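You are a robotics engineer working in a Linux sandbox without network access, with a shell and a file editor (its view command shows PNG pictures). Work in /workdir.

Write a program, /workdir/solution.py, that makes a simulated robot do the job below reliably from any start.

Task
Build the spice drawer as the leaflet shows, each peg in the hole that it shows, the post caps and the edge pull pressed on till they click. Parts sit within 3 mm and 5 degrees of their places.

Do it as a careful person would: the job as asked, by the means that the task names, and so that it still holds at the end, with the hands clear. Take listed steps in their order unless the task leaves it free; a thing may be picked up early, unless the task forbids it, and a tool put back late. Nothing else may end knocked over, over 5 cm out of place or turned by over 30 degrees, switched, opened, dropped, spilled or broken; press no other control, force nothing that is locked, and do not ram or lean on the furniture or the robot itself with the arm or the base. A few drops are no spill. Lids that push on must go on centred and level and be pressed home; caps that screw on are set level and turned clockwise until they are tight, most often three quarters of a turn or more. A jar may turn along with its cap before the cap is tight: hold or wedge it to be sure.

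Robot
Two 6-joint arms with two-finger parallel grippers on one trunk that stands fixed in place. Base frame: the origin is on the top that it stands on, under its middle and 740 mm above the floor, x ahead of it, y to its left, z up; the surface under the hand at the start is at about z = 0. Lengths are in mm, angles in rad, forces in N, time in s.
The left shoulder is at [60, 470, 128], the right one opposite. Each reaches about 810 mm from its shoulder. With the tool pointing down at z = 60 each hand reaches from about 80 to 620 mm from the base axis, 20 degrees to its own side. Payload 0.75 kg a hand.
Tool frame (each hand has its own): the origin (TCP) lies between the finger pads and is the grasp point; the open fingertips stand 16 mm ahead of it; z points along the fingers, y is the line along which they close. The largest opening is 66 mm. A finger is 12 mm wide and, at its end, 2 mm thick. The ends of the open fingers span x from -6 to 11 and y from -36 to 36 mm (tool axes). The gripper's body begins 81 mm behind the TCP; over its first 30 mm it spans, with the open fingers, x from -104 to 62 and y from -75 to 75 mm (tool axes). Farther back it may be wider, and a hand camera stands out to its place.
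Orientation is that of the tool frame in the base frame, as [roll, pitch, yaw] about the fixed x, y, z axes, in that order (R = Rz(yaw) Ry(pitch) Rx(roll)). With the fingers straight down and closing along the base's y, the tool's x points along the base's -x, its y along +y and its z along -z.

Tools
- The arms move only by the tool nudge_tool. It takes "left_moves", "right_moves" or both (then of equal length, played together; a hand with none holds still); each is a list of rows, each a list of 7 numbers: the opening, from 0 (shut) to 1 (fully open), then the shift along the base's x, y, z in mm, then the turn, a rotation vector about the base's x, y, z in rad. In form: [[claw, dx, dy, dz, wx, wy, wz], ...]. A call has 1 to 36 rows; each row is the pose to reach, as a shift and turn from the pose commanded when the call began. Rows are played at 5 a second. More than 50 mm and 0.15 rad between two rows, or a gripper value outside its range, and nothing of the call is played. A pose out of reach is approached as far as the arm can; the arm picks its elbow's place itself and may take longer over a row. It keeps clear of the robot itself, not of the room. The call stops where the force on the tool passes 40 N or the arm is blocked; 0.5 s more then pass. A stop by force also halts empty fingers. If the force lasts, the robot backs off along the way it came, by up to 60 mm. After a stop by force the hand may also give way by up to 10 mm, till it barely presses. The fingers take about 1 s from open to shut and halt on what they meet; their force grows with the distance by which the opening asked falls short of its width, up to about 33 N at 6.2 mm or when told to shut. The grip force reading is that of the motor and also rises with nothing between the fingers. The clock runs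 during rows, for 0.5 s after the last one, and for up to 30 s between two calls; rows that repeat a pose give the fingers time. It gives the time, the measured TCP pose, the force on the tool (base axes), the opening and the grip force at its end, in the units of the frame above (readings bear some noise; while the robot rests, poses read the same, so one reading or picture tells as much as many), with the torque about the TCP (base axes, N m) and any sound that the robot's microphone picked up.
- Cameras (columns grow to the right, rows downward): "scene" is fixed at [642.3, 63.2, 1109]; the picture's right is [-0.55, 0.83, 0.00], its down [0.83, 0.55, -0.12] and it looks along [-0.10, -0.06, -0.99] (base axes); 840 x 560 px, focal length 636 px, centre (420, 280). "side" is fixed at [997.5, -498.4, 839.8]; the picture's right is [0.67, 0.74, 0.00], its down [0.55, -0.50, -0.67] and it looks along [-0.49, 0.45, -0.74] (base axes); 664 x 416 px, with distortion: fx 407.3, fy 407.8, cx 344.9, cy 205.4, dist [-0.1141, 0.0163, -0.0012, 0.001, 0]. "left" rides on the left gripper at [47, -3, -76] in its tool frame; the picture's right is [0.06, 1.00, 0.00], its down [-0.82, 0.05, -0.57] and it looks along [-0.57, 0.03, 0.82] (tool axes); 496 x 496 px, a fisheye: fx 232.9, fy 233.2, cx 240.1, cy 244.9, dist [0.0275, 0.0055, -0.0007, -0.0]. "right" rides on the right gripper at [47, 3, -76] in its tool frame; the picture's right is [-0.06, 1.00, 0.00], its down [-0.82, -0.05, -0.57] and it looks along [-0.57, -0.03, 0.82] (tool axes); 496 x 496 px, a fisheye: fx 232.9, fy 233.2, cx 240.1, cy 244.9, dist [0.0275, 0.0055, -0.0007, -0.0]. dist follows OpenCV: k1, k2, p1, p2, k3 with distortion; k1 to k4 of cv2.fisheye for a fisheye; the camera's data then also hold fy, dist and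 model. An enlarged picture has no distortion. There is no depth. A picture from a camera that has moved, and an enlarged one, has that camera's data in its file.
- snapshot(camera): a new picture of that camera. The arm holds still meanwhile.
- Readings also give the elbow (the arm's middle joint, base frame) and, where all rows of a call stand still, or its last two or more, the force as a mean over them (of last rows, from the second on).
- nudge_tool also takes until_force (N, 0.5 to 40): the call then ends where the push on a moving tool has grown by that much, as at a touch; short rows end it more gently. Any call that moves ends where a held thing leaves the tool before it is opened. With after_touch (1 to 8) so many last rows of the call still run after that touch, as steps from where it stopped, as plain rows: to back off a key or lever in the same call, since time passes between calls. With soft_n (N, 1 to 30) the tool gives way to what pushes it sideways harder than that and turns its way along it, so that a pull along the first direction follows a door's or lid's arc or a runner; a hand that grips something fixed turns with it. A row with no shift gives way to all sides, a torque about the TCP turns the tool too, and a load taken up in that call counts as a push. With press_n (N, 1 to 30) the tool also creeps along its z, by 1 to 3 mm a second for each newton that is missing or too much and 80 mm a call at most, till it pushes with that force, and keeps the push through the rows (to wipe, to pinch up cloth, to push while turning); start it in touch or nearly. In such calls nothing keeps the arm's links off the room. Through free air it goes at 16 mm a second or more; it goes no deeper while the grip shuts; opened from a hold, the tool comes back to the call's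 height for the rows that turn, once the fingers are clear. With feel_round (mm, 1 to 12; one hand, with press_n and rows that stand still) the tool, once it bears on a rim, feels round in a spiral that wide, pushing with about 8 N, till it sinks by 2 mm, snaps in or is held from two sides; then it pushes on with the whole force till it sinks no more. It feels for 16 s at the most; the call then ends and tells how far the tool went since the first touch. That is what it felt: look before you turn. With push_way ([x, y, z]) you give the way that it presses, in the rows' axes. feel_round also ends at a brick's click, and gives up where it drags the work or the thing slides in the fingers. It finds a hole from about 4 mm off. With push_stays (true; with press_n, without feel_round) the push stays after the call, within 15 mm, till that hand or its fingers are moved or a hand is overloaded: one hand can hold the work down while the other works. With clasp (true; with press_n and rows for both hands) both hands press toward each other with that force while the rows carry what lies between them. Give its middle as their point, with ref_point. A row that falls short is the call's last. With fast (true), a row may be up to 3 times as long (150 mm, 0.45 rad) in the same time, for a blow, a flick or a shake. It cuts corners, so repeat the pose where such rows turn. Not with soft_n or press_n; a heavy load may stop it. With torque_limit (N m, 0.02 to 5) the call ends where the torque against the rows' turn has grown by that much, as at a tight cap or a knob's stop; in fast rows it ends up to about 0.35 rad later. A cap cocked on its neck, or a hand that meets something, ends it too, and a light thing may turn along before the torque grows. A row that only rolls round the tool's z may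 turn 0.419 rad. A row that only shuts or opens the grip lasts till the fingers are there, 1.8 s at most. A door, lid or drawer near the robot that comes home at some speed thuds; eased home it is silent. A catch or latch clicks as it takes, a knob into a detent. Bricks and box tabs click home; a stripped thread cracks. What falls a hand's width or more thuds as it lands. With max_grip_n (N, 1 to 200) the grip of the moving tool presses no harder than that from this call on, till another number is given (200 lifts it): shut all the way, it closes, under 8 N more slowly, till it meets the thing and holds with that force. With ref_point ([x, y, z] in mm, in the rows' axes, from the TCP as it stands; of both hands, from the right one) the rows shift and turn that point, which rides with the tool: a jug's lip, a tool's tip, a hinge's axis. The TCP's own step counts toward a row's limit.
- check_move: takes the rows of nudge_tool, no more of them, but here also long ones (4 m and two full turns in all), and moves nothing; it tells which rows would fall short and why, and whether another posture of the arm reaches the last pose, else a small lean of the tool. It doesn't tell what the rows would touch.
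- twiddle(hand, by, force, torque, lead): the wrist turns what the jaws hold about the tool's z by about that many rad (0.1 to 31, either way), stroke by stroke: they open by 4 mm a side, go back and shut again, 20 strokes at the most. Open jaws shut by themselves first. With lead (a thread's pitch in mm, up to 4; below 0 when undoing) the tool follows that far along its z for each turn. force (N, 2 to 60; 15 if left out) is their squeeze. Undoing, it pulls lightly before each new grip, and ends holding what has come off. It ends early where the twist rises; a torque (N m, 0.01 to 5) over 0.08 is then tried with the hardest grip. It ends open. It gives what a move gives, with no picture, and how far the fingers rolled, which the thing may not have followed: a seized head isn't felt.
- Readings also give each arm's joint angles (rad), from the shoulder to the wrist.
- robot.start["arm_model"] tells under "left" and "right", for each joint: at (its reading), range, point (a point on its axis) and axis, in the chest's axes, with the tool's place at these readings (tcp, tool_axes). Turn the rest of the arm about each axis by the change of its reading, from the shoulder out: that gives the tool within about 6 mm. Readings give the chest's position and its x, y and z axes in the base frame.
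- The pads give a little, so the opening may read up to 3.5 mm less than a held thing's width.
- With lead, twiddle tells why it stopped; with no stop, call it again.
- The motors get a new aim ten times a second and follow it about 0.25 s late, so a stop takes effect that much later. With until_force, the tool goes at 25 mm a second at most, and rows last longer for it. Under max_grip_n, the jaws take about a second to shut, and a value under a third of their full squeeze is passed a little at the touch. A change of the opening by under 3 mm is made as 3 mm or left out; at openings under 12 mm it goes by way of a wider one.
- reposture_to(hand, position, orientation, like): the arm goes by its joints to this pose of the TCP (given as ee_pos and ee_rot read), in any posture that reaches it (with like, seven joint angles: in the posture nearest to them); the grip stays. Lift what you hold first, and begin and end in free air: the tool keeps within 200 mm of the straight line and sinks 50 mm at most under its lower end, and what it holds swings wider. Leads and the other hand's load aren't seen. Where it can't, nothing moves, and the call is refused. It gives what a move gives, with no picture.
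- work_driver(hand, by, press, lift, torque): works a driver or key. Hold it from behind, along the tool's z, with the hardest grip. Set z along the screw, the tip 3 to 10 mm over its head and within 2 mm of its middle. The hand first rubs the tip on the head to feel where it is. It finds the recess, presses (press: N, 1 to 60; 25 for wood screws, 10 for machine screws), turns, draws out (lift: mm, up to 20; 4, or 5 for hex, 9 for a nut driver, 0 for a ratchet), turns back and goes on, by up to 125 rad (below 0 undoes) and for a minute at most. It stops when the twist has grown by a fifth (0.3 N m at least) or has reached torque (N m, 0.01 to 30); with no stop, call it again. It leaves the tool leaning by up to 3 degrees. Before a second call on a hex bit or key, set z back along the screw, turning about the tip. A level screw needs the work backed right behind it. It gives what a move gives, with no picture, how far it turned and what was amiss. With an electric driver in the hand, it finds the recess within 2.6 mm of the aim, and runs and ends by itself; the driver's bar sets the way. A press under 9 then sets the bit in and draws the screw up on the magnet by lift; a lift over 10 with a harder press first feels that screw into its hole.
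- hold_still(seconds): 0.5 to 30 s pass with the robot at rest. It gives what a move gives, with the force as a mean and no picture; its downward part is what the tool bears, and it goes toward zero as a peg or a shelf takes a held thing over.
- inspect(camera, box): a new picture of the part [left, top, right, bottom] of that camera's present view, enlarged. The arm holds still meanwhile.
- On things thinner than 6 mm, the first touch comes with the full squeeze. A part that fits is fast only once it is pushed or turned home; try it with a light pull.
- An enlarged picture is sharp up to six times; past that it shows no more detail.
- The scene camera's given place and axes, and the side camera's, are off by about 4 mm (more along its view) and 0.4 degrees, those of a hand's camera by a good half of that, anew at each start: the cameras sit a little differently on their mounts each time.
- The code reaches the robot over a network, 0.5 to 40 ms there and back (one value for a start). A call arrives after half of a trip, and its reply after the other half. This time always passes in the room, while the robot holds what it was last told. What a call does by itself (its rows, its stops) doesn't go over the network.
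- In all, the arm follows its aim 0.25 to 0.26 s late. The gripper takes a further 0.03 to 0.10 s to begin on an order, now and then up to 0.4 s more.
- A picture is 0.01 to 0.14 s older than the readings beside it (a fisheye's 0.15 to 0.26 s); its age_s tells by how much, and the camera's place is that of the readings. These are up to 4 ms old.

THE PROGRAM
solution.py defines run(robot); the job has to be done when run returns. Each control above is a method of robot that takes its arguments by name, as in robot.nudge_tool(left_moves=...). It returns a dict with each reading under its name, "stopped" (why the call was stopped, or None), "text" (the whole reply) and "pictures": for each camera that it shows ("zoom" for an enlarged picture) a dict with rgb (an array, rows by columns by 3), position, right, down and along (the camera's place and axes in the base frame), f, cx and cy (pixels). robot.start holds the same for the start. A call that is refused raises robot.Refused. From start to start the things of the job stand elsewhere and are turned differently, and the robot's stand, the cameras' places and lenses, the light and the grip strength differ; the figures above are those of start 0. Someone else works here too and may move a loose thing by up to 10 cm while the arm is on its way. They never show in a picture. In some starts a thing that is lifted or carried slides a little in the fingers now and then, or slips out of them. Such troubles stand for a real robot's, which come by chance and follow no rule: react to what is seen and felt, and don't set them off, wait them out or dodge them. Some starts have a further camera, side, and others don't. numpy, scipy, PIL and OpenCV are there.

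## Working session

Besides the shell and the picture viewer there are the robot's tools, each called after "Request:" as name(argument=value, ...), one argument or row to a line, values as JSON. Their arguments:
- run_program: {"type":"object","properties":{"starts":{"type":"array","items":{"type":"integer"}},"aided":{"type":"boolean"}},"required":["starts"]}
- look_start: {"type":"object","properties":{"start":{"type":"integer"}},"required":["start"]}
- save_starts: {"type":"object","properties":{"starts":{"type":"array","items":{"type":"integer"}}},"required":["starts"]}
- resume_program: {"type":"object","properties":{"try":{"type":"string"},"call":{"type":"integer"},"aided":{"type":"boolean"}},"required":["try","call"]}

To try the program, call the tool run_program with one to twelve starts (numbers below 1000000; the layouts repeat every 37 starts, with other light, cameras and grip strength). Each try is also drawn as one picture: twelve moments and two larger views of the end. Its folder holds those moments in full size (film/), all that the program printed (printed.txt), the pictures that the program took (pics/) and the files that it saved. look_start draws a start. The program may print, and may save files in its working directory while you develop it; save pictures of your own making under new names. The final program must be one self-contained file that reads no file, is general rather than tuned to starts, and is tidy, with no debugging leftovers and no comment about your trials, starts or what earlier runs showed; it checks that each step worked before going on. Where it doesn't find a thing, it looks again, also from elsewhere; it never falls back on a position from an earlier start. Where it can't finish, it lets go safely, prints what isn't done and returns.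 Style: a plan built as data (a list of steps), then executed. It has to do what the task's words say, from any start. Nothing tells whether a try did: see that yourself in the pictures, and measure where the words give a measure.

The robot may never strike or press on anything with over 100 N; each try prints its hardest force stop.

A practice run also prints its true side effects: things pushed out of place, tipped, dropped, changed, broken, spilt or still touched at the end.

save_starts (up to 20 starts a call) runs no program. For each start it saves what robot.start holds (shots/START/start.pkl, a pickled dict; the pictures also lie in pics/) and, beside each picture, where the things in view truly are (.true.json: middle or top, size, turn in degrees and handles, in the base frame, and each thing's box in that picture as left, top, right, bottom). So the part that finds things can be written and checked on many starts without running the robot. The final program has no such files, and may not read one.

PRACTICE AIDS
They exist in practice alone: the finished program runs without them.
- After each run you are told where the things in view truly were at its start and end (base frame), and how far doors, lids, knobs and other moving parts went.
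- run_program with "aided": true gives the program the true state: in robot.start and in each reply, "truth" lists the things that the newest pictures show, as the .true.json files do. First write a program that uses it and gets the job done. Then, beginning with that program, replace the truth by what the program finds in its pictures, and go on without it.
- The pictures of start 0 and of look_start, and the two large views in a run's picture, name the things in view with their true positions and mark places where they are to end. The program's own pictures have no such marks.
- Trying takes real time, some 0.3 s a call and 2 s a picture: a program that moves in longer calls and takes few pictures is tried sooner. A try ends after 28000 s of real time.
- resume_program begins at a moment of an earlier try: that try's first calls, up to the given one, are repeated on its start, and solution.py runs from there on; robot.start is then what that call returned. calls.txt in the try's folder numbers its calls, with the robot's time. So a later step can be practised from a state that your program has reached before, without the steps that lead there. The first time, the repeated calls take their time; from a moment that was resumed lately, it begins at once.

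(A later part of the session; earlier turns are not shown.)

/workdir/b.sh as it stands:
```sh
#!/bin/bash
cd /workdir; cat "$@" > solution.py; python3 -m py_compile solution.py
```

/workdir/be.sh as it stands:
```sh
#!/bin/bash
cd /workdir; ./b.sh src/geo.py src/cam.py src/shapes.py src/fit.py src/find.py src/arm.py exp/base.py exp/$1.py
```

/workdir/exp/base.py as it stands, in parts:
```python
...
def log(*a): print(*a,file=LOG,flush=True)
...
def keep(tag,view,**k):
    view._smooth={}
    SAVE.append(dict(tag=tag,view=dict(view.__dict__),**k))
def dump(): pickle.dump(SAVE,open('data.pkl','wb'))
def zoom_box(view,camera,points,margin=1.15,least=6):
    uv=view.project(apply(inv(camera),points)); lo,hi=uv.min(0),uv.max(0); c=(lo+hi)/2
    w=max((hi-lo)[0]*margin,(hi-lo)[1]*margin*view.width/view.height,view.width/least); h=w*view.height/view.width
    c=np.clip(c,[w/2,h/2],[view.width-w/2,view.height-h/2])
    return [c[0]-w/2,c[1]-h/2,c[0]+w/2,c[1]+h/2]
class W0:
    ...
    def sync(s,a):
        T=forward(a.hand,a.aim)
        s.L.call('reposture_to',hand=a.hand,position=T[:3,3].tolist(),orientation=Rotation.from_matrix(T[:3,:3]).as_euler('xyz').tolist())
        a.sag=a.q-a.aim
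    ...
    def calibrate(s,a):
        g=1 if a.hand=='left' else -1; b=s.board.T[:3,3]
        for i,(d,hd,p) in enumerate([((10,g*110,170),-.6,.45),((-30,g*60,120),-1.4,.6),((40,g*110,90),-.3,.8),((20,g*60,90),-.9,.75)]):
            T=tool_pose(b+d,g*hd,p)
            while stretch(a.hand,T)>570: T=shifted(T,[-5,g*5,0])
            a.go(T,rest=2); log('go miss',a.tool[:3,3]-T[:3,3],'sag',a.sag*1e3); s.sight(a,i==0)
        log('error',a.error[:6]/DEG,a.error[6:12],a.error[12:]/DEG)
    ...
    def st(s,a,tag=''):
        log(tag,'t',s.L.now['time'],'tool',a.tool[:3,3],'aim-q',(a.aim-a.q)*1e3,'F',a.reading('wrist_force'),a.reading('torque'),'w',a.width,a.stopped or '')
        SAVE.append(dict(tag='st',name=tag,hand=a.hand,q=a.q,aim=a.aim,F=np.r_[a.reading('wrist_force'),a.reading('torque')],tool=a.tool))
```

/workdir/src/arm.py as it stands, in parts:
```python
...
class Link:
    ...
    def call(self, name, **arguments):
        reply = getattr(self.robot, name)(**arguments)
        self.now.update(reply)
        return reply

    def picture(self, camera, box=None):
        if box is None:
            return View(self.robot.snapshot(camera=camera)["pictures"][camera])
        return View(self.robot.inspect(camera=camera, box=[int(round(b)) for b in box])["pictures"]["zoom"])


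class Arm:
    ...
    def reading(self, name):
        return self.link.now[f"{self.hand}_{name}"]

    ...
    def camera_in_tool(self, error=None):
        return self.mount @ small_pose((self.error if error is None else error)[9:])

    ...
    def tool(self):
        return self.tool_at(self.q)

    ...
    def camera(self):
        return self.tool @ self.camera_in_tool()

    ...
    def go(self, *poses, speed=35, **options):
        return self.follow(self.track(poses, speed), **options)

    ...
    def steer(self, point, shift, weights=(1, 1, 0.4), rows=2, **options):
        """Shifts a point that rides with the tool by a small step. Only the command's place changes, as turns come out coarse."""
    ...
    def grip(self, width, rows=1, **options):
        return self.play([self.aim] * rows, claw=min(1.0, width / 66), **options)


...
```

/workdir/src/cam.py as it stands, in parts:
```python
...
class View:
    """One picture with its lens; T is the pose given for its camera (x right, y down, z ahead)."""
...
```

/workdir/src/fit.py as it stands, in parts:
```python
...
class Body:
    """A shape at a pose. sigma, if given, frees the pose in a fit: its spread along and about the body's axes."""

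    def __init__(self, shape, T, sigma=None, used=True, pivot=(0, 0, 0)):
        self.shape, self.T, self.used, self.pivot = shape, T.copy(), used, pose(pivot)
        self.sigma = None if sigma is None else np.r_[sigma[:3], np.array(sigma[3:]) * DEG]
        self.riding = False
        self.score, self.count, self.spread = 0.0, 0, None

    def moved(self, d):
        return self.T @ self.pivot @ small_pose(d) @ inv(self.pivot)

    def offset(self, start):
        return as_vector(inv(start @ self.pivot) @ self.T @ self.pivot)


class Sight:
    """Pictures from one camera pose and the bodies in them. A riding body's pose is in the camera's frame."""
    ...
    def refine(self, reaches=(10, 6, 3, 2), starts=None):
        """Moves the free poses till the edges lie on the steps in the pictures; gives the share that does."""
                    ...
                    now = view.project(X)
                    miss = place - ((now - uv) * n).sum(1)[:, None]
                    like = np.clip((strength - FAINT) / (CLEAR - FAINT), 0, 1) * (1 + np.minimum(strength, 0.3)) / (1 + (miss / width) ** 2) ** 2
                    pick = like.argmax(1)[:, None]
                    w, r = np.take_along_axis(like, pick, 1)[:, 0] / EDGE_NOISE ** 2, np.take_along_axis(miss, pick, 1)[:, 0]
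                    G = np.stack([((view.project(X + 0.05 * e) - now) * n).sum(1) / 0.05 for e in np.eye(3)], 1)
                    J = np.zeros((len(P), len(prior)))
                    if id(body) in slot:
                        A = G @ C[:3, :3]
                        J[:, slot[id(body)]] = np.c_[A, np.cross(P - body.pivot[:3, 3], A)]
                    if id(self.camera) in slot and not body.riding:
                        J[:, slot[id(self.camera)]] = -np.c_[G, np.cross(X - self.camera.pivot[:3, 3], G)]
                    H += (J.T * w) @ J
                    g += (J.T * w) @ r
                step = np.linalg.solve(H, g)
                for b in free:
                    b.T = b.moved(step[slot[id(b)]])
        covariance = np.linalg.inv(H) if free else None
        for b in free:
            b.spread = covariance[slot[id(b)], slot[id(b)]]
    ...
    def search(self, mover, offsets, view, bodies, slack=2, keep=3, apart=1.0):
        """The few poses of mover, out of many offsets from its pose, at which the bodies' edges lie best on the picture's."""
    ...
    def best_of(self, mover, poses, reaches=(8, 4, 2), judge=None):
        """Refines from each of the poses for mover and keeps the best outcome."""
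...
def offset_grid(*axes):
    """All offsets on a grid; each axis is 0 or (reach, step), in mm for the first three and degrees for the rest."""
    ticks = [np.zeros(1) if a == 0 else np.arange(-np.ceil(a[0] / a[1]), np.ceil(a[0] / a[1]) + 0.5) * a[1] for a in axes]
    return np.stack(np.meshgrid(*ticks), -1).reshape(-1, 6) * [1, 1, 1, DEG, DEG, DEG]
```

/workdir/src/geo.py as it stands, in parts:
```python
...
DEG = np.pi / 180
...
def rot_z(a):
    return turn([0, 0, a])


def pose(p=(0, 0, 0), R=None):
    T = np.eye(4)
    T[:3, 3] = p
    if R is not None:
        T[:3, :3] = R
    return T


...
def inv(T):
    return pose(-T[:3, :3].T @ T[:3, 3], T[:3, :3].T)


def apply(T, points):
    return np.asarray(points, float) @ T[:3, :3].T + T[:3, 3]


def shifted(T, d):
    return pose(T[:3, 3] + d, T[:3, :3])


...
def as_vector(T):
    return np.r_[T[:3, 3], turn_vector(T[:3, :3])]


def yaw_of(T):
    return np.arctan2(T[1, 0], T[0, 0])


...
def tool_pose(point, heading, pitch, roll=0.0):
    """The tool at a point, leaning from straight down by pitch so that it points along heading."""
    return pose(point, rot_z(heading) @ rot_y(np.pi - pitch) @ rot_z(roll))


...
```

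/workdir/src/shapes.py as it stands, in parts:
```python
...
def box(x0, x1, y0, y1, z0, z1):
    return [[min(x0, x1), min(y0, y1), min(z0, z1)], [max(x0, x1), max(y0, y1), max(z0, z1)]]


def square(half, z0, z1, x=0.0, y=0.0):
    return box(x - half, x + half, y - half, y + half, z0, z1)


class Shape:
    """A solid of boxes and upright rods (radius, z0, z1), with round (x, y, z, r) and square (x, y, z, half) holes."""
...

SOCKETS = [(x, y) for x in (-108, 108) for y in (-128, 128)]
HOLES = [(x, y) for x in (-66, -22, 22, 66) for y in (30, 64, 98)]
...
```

View /workdir/v/a.jpg

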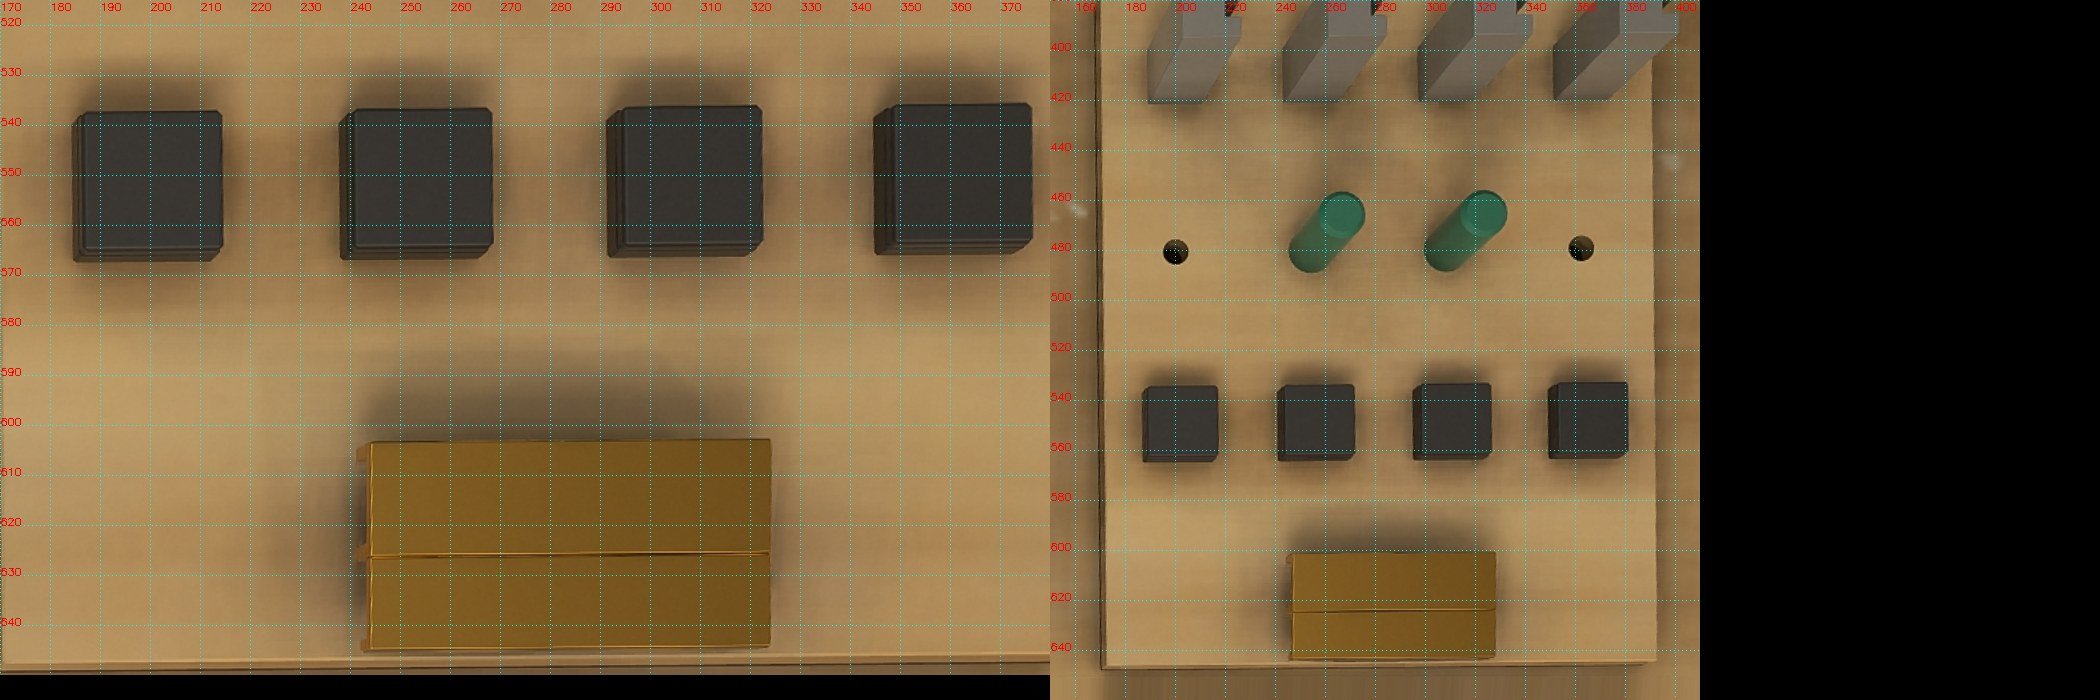

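View /workdir/v/b.jpg

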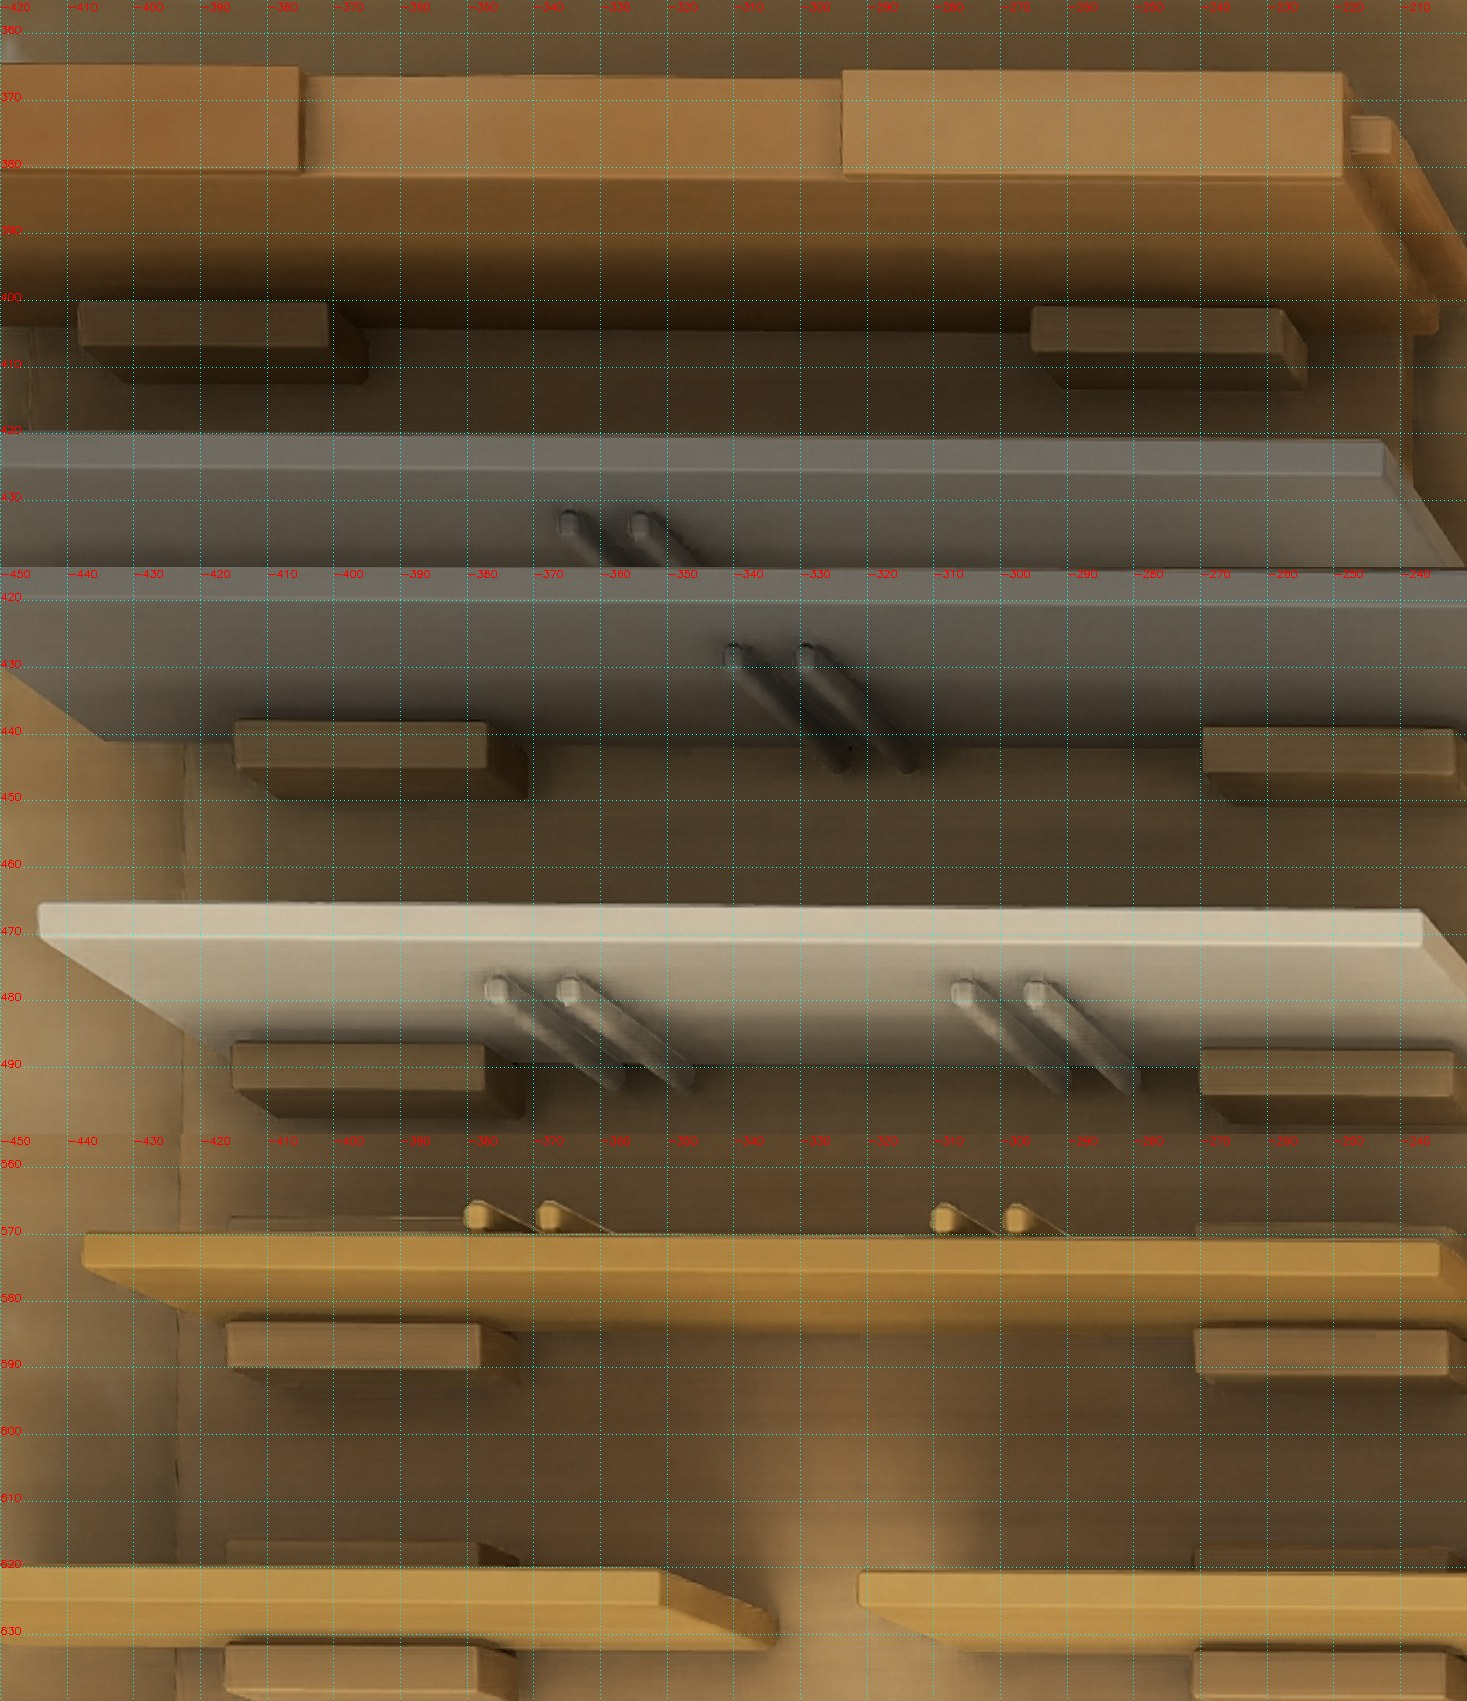

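```bash
cd /workdir && python3 - <<'E'
s=open('src/shapes.py').read()
s=s[:s.index('SOCKETS =')]+'''def panel(length, height, ribs=()):
    return Shape([box(-length / 2, length / 2, -3, 3, 0, height)] + rib_pairs(ribs, 3))


def rib_pairs(places, face):
    return [box(x + d - 2, x + d + 2, face, face + 5, 0, RIB_HEIGHT) for x in places for d in (-5.5, 5.5)]


def finger_shape(width):
    """The two fingers at an opening, in the tool's frame."""
    steps = [(16, 4, -6, 7, 4), (4, -10, -8, 11, 9), (-10, -25, -11, 16, 15), (-25, -45, -15, 22, 22), (-45, -81, -21, 36, 27)]
    return Shape([box(x0, x1, s * (width / 2 + 0.8), s * (width / 2 + thick), z0, z1) for z0, z1, x0, x1, thick in steps for s in (-1, 1)], spacing=50)


RIB_HEIGHT, POST_HEIGHT, WALL_HEIGHT, DIVIDER_HEIGHT = 52.0, 80.0, 70.0, 54.0
SOCKETS = [(x, y) for x in (-108, 108) for y in (-128, 128)]
HOLES = [(x, y) for x in (-66, -22, 22, 66) for y in (30, 64, 98)]
BOTTOM = Shape([box(-120, 120, -140, 140, -14, 0)], round_holes=[(x, y, 0, 4.75) for x, y in HOLES],
               square_holes=[(x, y, 0, 6.3) for x, y in SOCKETS], floor=-0.5)
TRAY = Shape([box(-135, 135, -110, 110, -14, 0)], round_holes=[(-30, y, 0, 4.75) for y in (-81, -27, 27, 81)], floor=-0.5)
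PEG = Shape(rods=[(9, 0, 53.7), (7.6, 53.7, 55), (4.5, -11.6, 0)], spacing=0.5)
POST = Shape([box(-5, 11, -11, 5, 0, 80), box(-11, -5, -11, -3.5, 0, 80), box(-11, -3.5, 3.5, 11, 0, 80), box(3.5, 11, 5, 11, 0, 80),
              square(5.7, -13.7, 0)], spacing=0.5)
CAP = Shape([square(13.8, -7.8, 3.8)], spacing=0.5)
PULL = Shape([box(-11.4, 30.6, -40, 40, 0, 2.5), box(-11.4, -8.4, -40, 40, -9, 0), box(8.4, 11.4, -40, 40, -9, 0), box(27.6, 30.6, -40, 40, -5, 0)], spacing=0.5)
FRONT = Shape([box(-116.5, 116.5, -8, 8, 0, 67.5), box(-116.5, -41, -8, 8, 67.5, 70), box(41, 116.5, -8, 8, 67.5, 70),
               box(-122.5, 122.5, -3, 3, 0, 66)] + rib_pairs([0], 8))
BACK, RIBBED, PLAIN = panel(245, 70, [0]), panel(205, 70, [-35, 35]), panel(205, 70)
LONG, SHORT = panel(204, 54, [-37.5, 32.5]), panel(121, 54)
'''
open('src/shapes.py','w').write(s)
s=open('src/fit.py').read()
s=s.replace('''    """A shape at a pose. sigma, if given, frees the pose in a fit: its spread along and about the body's axes."""

    def __init__(self, shape, T, sigma=None, used=True, pivot=(0, 0, 0)):
        self.shape, self.T, self.used, self.pivot = shape, T.copy(), used, pose(pivot)
        self.sigma = None if sigma is None else np.r_[sigma[:3], np.array(sigma[3:]) * DEG]
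        self.riding = False
''','''    """A shape at a pose. sigma, if given, frees the pose in a fit: its spread along and about the axes of pivot."""

    def __init__(self, shape, T, sigma=None, used=True, pivot=np.eye(4), riding=False):
        self.shape, self.T, self.used, self.pivot, self.riding = shape, T.copy(), used, pivot, riding
        self.sigma = None if sigma is None else np.r_[sigma[:3], np.array(sigma[3:]) * DEG]
''')
s=s.replace('''                        A = G @ C[:3, :3]
                        J[:, slot[id(body)]] = np.c_[A, np.cross(P - body.pivot[:3, 3], A)]''','''                        A = G @ (C @ body.pivot)[:3, :3]
                        J[:, slot[id(body)]] = np.c_[A, np.cross(apply(inv(body.pivot), P), A)]''')
s=s.replace("np.cross(X - self.camera.pivot[:3, 3], G)]","np.cross(X, G)]")
open('src/fit.py','w').write(s)
E
cat >> exp/base.py <<'E'
    def hand_zoom(s,a,points,least=3):
        v=View(s.robot.start['pictures'][a.hand])
        return s.L.picture(a.hand,zoom_box(v,a.camera,points,least=least))
    def fingers(s,a): return Body(finger_shape(a.width),inv(a.camera_in_tool()),used=False,riding=True)
    def in_hand(s,a,shape,H,points,sig=(3,1.5,3,2,4,2),grid=((5,1),(2,1),(5,1),0,(6,1.5),0)):
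        """H: part in tool frame"""
        K=inv(a.camera_in_tool()); v=s.L.picture(a.hand); z=s.hand_zoom(a,apply(a.tool@H,points))
        b=Body(shape,K@H,sig,pivot=inv(H),riding=True); S=Sight([v],Body(None,a.camera),[b,s.fingers(a)]); st=[b.T.copy()]
        s1=S.best_of(b,S.search(b,offset_grid(*grid),v,[b],slack=1,keep=4),(4,3,2)); S.views=[v,z]; s2=S.refine((5,3,2),st)
        N=inv(K)@b.T; d=as_vector(N@inv(H)); log('in hand %.2f %.2f'%(s1,s2),d[:3],d[3:]/DEG,'sd',np.sqrt(np.diag(b.spread))*[1,1,1,57,57,57])
        keep('hand',v,cam=a.camera,H=N,tool=a.tool,K=K,width=a.width); keep('handz',z,cam=a.camera,H=N,tool=a.tool,K=K,width=a.width)
        return N
    def locate(s,a,shape,T,points,others=(),sig=(3,3,1.5,.4,.4,1),grid=((6,1),(6,1),(2,2),0,0,(2,1)),tag='loc'):
        v=s.L.picture(a.hand); z=s.hand_zoom(a,apply(T,points)); P=pose(np.mean(points,0))
        b=Body(shape,T,sig,pivot=P); S=Sight([v],Body(None,a.camera),[b,s.fingers(a),*others]); st=[b.T.copy()]
        s1=S.best_of(b,(S.search(b,offset_grid(*grid),v,[b],slack=2,keep=3) if grid else [])+[T],(5,3,2)); S.views=[v,z]; s2=S.refine((4,3,2),st)
        d=as_vector(inv(T@P)@b.T@P); log(tag,'%.2f %.2f'%(s1,s2),d[:3],d[3:]/DEG,'sd',np.sqrt(np.diag(b.spread))*[1,1,1,57,57,57])
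        keep(tag,v,cam=a.camera,T=b.T,tool=a.tool,width=a.width); keep(tag+'z',z,cam=a.camera,T=b.T,tool=a.tool,width=a.width)
        return b.T
E
cat > exp/e7.py <<'E'
def run(robot):
    w=W0(robot); a=w.A['left']; o=np.array([1.5,-1.9,0])
    try:
        w.calibrate(a)
        P=pose(np.array((480,302,19))+o); G=tool_pose((0,0,46),-.8,.75); a.grip(40)
        a.go(shifted(a.tool,[0,0,40]),shifted(P@G,[0,0,70])); a.go(shifted(P@G,[0,0,25])); a.go(P@G,speed=10); a.grip(0)
        H=inv(a.tool)@P; a.go(shifted(a.tool,[0,0,25]),speed=8); a.go(shifted(a.tool,[0,0,70]))
        B=w.board.T; tip=np.array([0,0,-12.]); first=True
        for k,(hole,off) in enumerate([((22,64),(0,0)),((-22,64),(0,0)),((-66,64),(.7,0)),((22,98),(0,.7)),((-22,98),(-1.2,0)),((-66,98),(0,-1.2)),((-66,30),(1.5,1.5)),((-22,30),(-1.5,1.5))]):
            log('--- hole',hole,off)
            goal=B@pose((*hole,0),rot_z(-yaw_of(B)))
            a.go(shifted(a.tool,[0,0,20]),shifted(goal,[0,0,60])@inv(H)); a.go(shifted(goal,[0,0,27])@inv(H),speed=12)
            H=w.in_hand(a,PEG,H,[(0,0,-14),(0,0,55)]) if first else w.in_hand(a,PEG,H,[(0,0,-14),(0,0,55)],grid=((1,1),0,(1,1),0,0,0)); first=False
            held=Body(PEG,a.tool@H,used=False)
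            B=w.locate(a,BOTTOM,B,[(hole[0]+d,hole[1]+e,0) for d in (-30,30) for e in (-30,30)],[held])
            pt=apply(H,tip); aim=apply(B,(*hole,0))+[*off,0]
            def rel(): return apply(a.tool,pt)-apply(B,(*hole,0))
            a.go(pose(aim+[0,0,12+7],rot_z(yaw_of(a.tool@H)))@inv(H),speed=4); log('go',rel(),'tilt',(a.tool@H)[:2,2]/DEG)
            for i in range(14):
                e=aim-apply(a.tool,pt); h=-e[2]; lat=np.hypot(*e[:2])
                dz=-min(2.5,max(h-1.2,0)*.6+.3) if (h>1.6 or lat>.35) and h>.6 else -2.0
                a.steer(pt,np.r_[e[:2]*.8,dz]); log(' steer',rel(),'F',a.reading('wrist_force'),'slack',a.slack*1e3)
                if rel()[2]<-3 or (h<.6 and -e[2]-rel()[2]<.3 and a.reading('wrist_force')[2]>5): break
            if rel()[2]>-3:
                r=w.L.call('nudge_tool',left_moves=[[0,0,0,0,0,0,0]]*2,press_n=10,feel_round=4,push_way=[0,0,-1]); log(r['text'].split('\n')[0][:400],[l for l in r['text'].split('\n') if ':' not in l[:22]])
                w.st(a,'felt'); log('rel',rel()); a.aim=a.q-a.sag
                a.go(shifted(a.tool,[0,0,25]),speed=8); w.sync(a)
            else:
                a.go(shifted(a.tool,[0,0,-12.5-rel()[2]]),speed=3,free=False); w.st(a,'in'); log('rel',rel()); a.go(shifted(a.tool,[0,0,25]),speed=8)
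    finally: dump()
E
./be.sh e7
```

```text
(no output)
```

Request:
run_program(
  starts=[2],
)

```text
start 2: the program ran to its end; ended at 144 s after 139 calls; force stops 0; side effects: none; picture: runs/016_start2/film.png
truly, at the start (base frame, mm): drawer bottom middle [504.0, 0.0, 11.0], turned 94.0 degrees; corner post middle [410.0, 194.0, 52.0], turned 90.0 degrees; corner post middle [410.0, 248.0, 52.0], turned 90.0 degrees; corner post middle [410.0, 302.0, 52.0], turned 90.0 degrees; corner post middle [410.0, 356.0, 52.0], turned 90.0 degrees; jar peg middle [666.0, 59.0, 34.0], turned -40.0 degrees; jar peg middle [480.0, 248.0, 41.0], turned 90.0 degrees; jar peg middle [480.0, 302.0, 41.0], turned 90.0 degrees; jar peg middle [258.0, 272.0, 34.0], turned -9.0 degrees; short divider middle [625.0, -410.0, 36.0], turned 90.0 degrees; short divider middle [625.0, -260.0, 36.0], turned 90.0 degrees; long divider middle [572.0, -335.0, 36.0], turned 90.0 degrees; plain side panel middle [525.0, -335.0, 44.0], turned 90.0 degrees; ribbed side panel middle [477.0, -335.0, 44.0], turned 90.0 degrees; back panel middle [427.0, -335.0, 44.0], turned 90.0 degrees; oak front panel middle [372.0, -335.0, 44.0], turned 90.0 degrees
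truly, at the end (base frame, mm): drawer bottom middle [504.0, 0.0, 11.0], turned 94.0 degrees; corner post middle [410.0, 194.0, 52.0], turned 90.0 degrees; corner post middle [410.0, 248.0, 52.0], turned 90.0 degrees; corner post middle [410.0, 301.0, 52.0], turned 90.0 degrees; corner post middle [410.0, 355.0, 52.0], turned 89.0 degrees; jar peg middle [666.0, 59.0, 34.0], turned -40.0 degrees; jar peg middle [480.0, 248.0, 41.0], turned 90.0 degrees; jar peg middle [480.0, 302.0, 41.0], turned 89.0 degrees; jar peg middle [258.0, 272.0, 34.0], turned -9.0 degrees; short divider middle [625.0, -410.0, 36.0], turned 90.0 degrees; short divider middle [625.0, -260.0, 36.0], turned 90.0 degrees; long divider middle [572.0, -335.0, 36.0], turned 90.0 degrees; plain side panel middle [525.0, -335.0, 44.0], turned 90.0 degrees; ribbed side panel middle [477.0, -335.0, 44.0], turned 90.0 degrees; back panel middle [427.0, -335.0, 44.0], turned 90.0 degrees; oak front panel middle [372.0, -335.0, 44.0], turned 90.0 degrees
```

```bash
cd /workdir && tail -n +11 $(./last)log.txt | tr -s ' ' | sed 's/slack.*//' | cut -c1-520
```

```text
--- hole (22, 64) (0, 0)
in hand 0.11 0.09 [-4.49 -1.2 -3.02] [ 1.25 3.69 -1.85] sd [0.65 0.55 2.01 1.47 1.4 1.37]
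loc 0.92 0.94 [-0.25 0.48 0.38] [0.03 0.01 0.02] sd [0.07 0.07 0.14 0.07 0.08 0.07]
go [ 0.02 -1.74 6.57] tilt [ 0.1 -0.1]
 steer [-2.08 -0.96 2.55] F [2.4, -2.4, -0.4] 
 steer [-1.68 0.28 0.18] F [2.9, -2.9, 0.8] 
 steer [ 0.97 -0.46 1.71] F [0.4, 0.3, 1.6] 
 steer [ 0.47 -0.65 1.31] F [-0.2, -0.8, 1.0] 
 steer [-0.35 0.35 0.33] F [0.0, 1.1, -0.3] 
 steer [-0.61 1.42 -2.51] F [0.6, -0.7, 1.5] 
 steer [ 0.5 1.9 -4.21] F [1.0, 1.1, 1.7] 
in t 44.6 tool [530.55 62.19 85.02] aim-q [-4.36 -6.93 -1.39 -8.5 -6.92 13.69] F [0.3, -0.2, 0.4] [0.02, 0.06, -0.02] w 0.0 
rel [ -0.01 2.54 -11.71]
--- hole (-22, 64) (0, 0)
in hand 0.07 0.05 [-0.07 0.53 -0.24] [-0.03 0.49 0.31] sd [1.46 0.77 2.72 1.58 3.34 1.33]
loc 0.86 0.89 [-0.28 0.09 -0.09] [ 0.11 -0.11 0.09] sd [0.07 0.08 0.13 0.06 0.07 0.06]
go [1.13 0.24 8.78] tilt [-0.17 -0.1 ]
 steer [-0.31 0.77 4.46] F [-1.9, 2.4, 0.6] 
 steer [-0.53 0.53 2.37] F [-1.8, 1.6, 0.4] 
 steer [-0.7 0.46 -0.9 ] F [-1.8, 2.0, 0.2] 
 steer [ 0.07 -1.54 -3.1 ] F [1.2, -0.3, 2.0] 
in t 57.0 tool [487.08 53.16 84.52] aim-q [-2.85 -6.79 -3.36 6.45 -2.59 -9.46] F [1.1, -0.6, 1.1] [0.06, 0.04, 0.0] w 0.0 
rel [ 0.08 -1.93 -11.72]
--- hole (-66, 64) (0.7, 0)
in hand 0.09 0.08 [ 1.11 0.64 -0.01] [ 0.31 -0.47 -0.04] sd [0.88 0.54 2.36 1.55 2.17 1.29]
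loc 0.85 0.87 [ 0.18 -0.07 -0.13] [-0.12 -0.14 0.04] sd [0.14 0.1 0.22 0.07 0.08 0.08]
go [-0.04 -0.21 5.24] tilt [ 0.25 -0.1 ]
 steer [ 0.85 -0.33 4.37] F [0.2, 0.0, 0.5] 
 steer [ 0.98 -0.67 2.55] F [-1.0, 0.6, 0.9] 
 steer [ 0.95 -0.51 2.36] F [-0.5, 1.3, 0.7] 
 steer [ 0.99 -0.86 1.96] F [1.0, -1.1, 1.2] 
 steer [ 0.6 -0.06 0.67] F [1.8, -1.0, 1.1] 
 steer [ 0.73 -0.67 -1.45] F [0.1, 0.3, 1.1] 
 steer [-0.48 -1.25 -2.77] F [-0.6, 1.2, 0.9] 
 steer [-0.2 -0.4 -5.91] F [-1.5, 1.7, 1.0] 
in t 73.5 tool [444.12 49.9 87.35] aim-q [ 2.05 -6.81 -5.18 -22.18 -0.92 19.74] F [0.7, -0.4, 1.1] [0.03, 0.03, 0.04] w 0.0 
rel [ 0.76 -1.17 -9.5 ]
--- hole (22, 98) (0, 0.7)
in hand 0.13 0.10 [ 0.71 -0.07 -0.05] [-0.09 -0.29 0.07] sd [0.71 0.54 1.6 1.62 2.69 1.4 ]
loc 0.91 0.87 [ 0.03 -0.56 -0.53] [-0.04 0.01 -0.19] sd [0.09 0.09 0.14 0.06 0.09 0.1 ]
go [ 1.11 -0.11 8.05] tilt [-0.23 -0.08]
 steer [0.38 0.18 5.11] F [1.3, -0.1, 0.9] 
 steer [0.72 0.21 3.62] F [-0.1, 0.5, 1.7] 
 steer [0.04 0.66 2.92] F [0.9, -0.3, 1.1] 
 steer [0.9 0.09 1.36] F [0.6, 0.3, 0.3] 
 steer [1.03 0.7 0.99] F [-0.1, 1.0, 0.7] 
 steer [-1.48 0.69 -0.06] F [0.1, 0.4, 0.8] 
 steer [-1.43 1.02 -3.47] F [0.3, -1.0, 2.2] 
in t 89.3 tool [528.04 90.17 86.35] aim-q [-0.37 -7.24 -0.9 -6.46 -7. 11.26] F [0.3, 0.1, 1.7] [0.02, 0.06, 0.03] w 0.0 
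rel [ -1.38 -1.09 -10.89]
--- hole (-22, 98) (-1.2, 0)
in hand 0.09 0.07 [-0.45 -0.13 0.18] [-0.33 -0.02 0.3 ] sd [0.82 0.63 2.41 1.65 3.15 1.39]
loc 0.89 0.85 [ 0.05 0. -0.04] [ 0.04 -0.07 0.12] sd [0.1 0.09 0.16 0.07 0.08 0.1 ]
go [-1.46 -1.19 7.12] tilt [0.06 0.22]
 steer [-2.13 -0.14 4.21] F [0.4, -0.8, 0.9] 
 steer [-2.14 0.91 0.99] F [-2.1, 1.9, 0.4] 
 steer [-2.65 1.2 -1.46] F [-3.0, 2.1, 0.3] 
 steer [-3.24 0.89 -5.12] F [-3.1, 2.2, 0.2] 
in t 101.5 tool [484.56 88.3 84.66] aim-q [ -1.55 -9.17 1.4 -14.57 -2.53 15.88] F [0.6, -0.6, 2.2] [0.01, 0.03, 0.0] w 0.0 
rel [ -1.65 0.98 -11.93]
--- hole (-66, 98) (0, -1.2)
in hand 0.10 0.08 [-0.07 -1.15 0.43] [-0.8 0.31 0.33] sd [1.26 0.48 2.62 1.51 2.09 1.3 ]
loc 0.87 0.88 [-0.03 0.39 0.78] [0.05 0.09 0.08] sd [0.13 0.07 0.2 0.09 0.08 0.09]
go [-0.69 -2.58 7.66] tilt [0.2 0.08]
 steer [ 0.61 -0.3 3.92] F [-1.9, 0.4, -0.2] 
 steer [ 1.69 -0.1 2.79] F [-0.3, 0.2, 1.0] 
 steer [1.35 0.25 1.46] F [1.3, -0.5, 1.7] 
 steer [ 0.18 -0.38 0.66] F [-0.7, 1.5, 1.3] 
 steer [ 0.37 -1.32 0.53] F [0.3, -0.5, 0.9] 
 steer [ 0.23 -1.67 -0.46] F [-0.4, -0.2, 1.5] 
 steer [-0.01 -1.27 -3.77] F [0.7, -0.2, 1.1] 
in t 116.7 tool [443.8 84.42 86.31] aim-q [ 3.56 -7.25 3.15 59.2 -12.04 -60.61] F [-0.1, -0.2, 1.3] [0.02, 0.06, 0.02] w 0.0 
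rel [ 1.93 -1.73 -11.26]
--- hole (-66, 30) (1.5, 1.5)
in hand 0.08 0.05 [-0.23 0.5 -1.19] [-0.22 0.13 0.54] sd [0.53 0.6 1.64 1.91 1.75 1.74]
loc 0.83 0.84 [0.17 0.12 0.09] [-0.02 -0.1 0.1 ] sd [0.15 0.11 0.24 0.08 0.09 0.09]
go [2.4 0.36 7.32] tilt [-0.09 0.13]
 steer [1.63 1.86 4.4 ] F [1.2, -0.2, 1.8] 
 steer [1.09 2.83 1.21] F [-0.1, -1.0, 1.6] 
 steer [-0.22 3.65 -3.17] F [-2.5, 3.4, 1.0] 
in t 127.9 tool [447.03 20.11 83.77] aim-q [ 4.48 -7. -3.93 19.1 -1.17 -19.95] F [0.3, -0.5, 1.5] [0.06, 0.03, 0.01] w 0.0 
rel [ -0.59 3.12 -12.75]
--- hole (-22, 30) (-1.5, 1.5)
in hand 0.07 0.04 [-0.25 -0.15 -0.2 ] [-0.21 -0.32 0.16] sd [1.37 0.78 2.64 1.8 3.33 1.55]
loc 0.84 0.85 [-0.13 -0.04 0.08] [ 0.15 0.23 -0.16] sd [0.16 0.1 0.25 0.09 0.1 0.09]
go [-2.79 1.9 5.52] tilt [-0.08 -0.17]
 steer [-3.76 3.72 1.12] F [-3.4, 3.5, 0.0] 
 steer [-2.4 1.74 0.12] F [-2.8, 2.0, 0.9] 
 steer [-1.36 1.4 -1.76] F [-3.7, 2.9, 0.1] 
 steer [ 0.93 -0.17 -0.19] F [0.5, -0.5, 1.4] 
 steer [-0.48 1.99 -2.1 ] F [1.7, -1.7, -0.6] 
 steer [-1.06 1.62 -4.04] F [0.4, -1.7, 0.7] 
in t 142.2 tool [490.27 21.69 87.23] aim-q [ 2.77 -6.43 -4.43 -4.63 -2.23 3.36] F [0.7, -0.3, 1.1] [0.03, 0.06, 0.0] w 0.0 
rel [-0.46 1.04 -9.4 ]
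```

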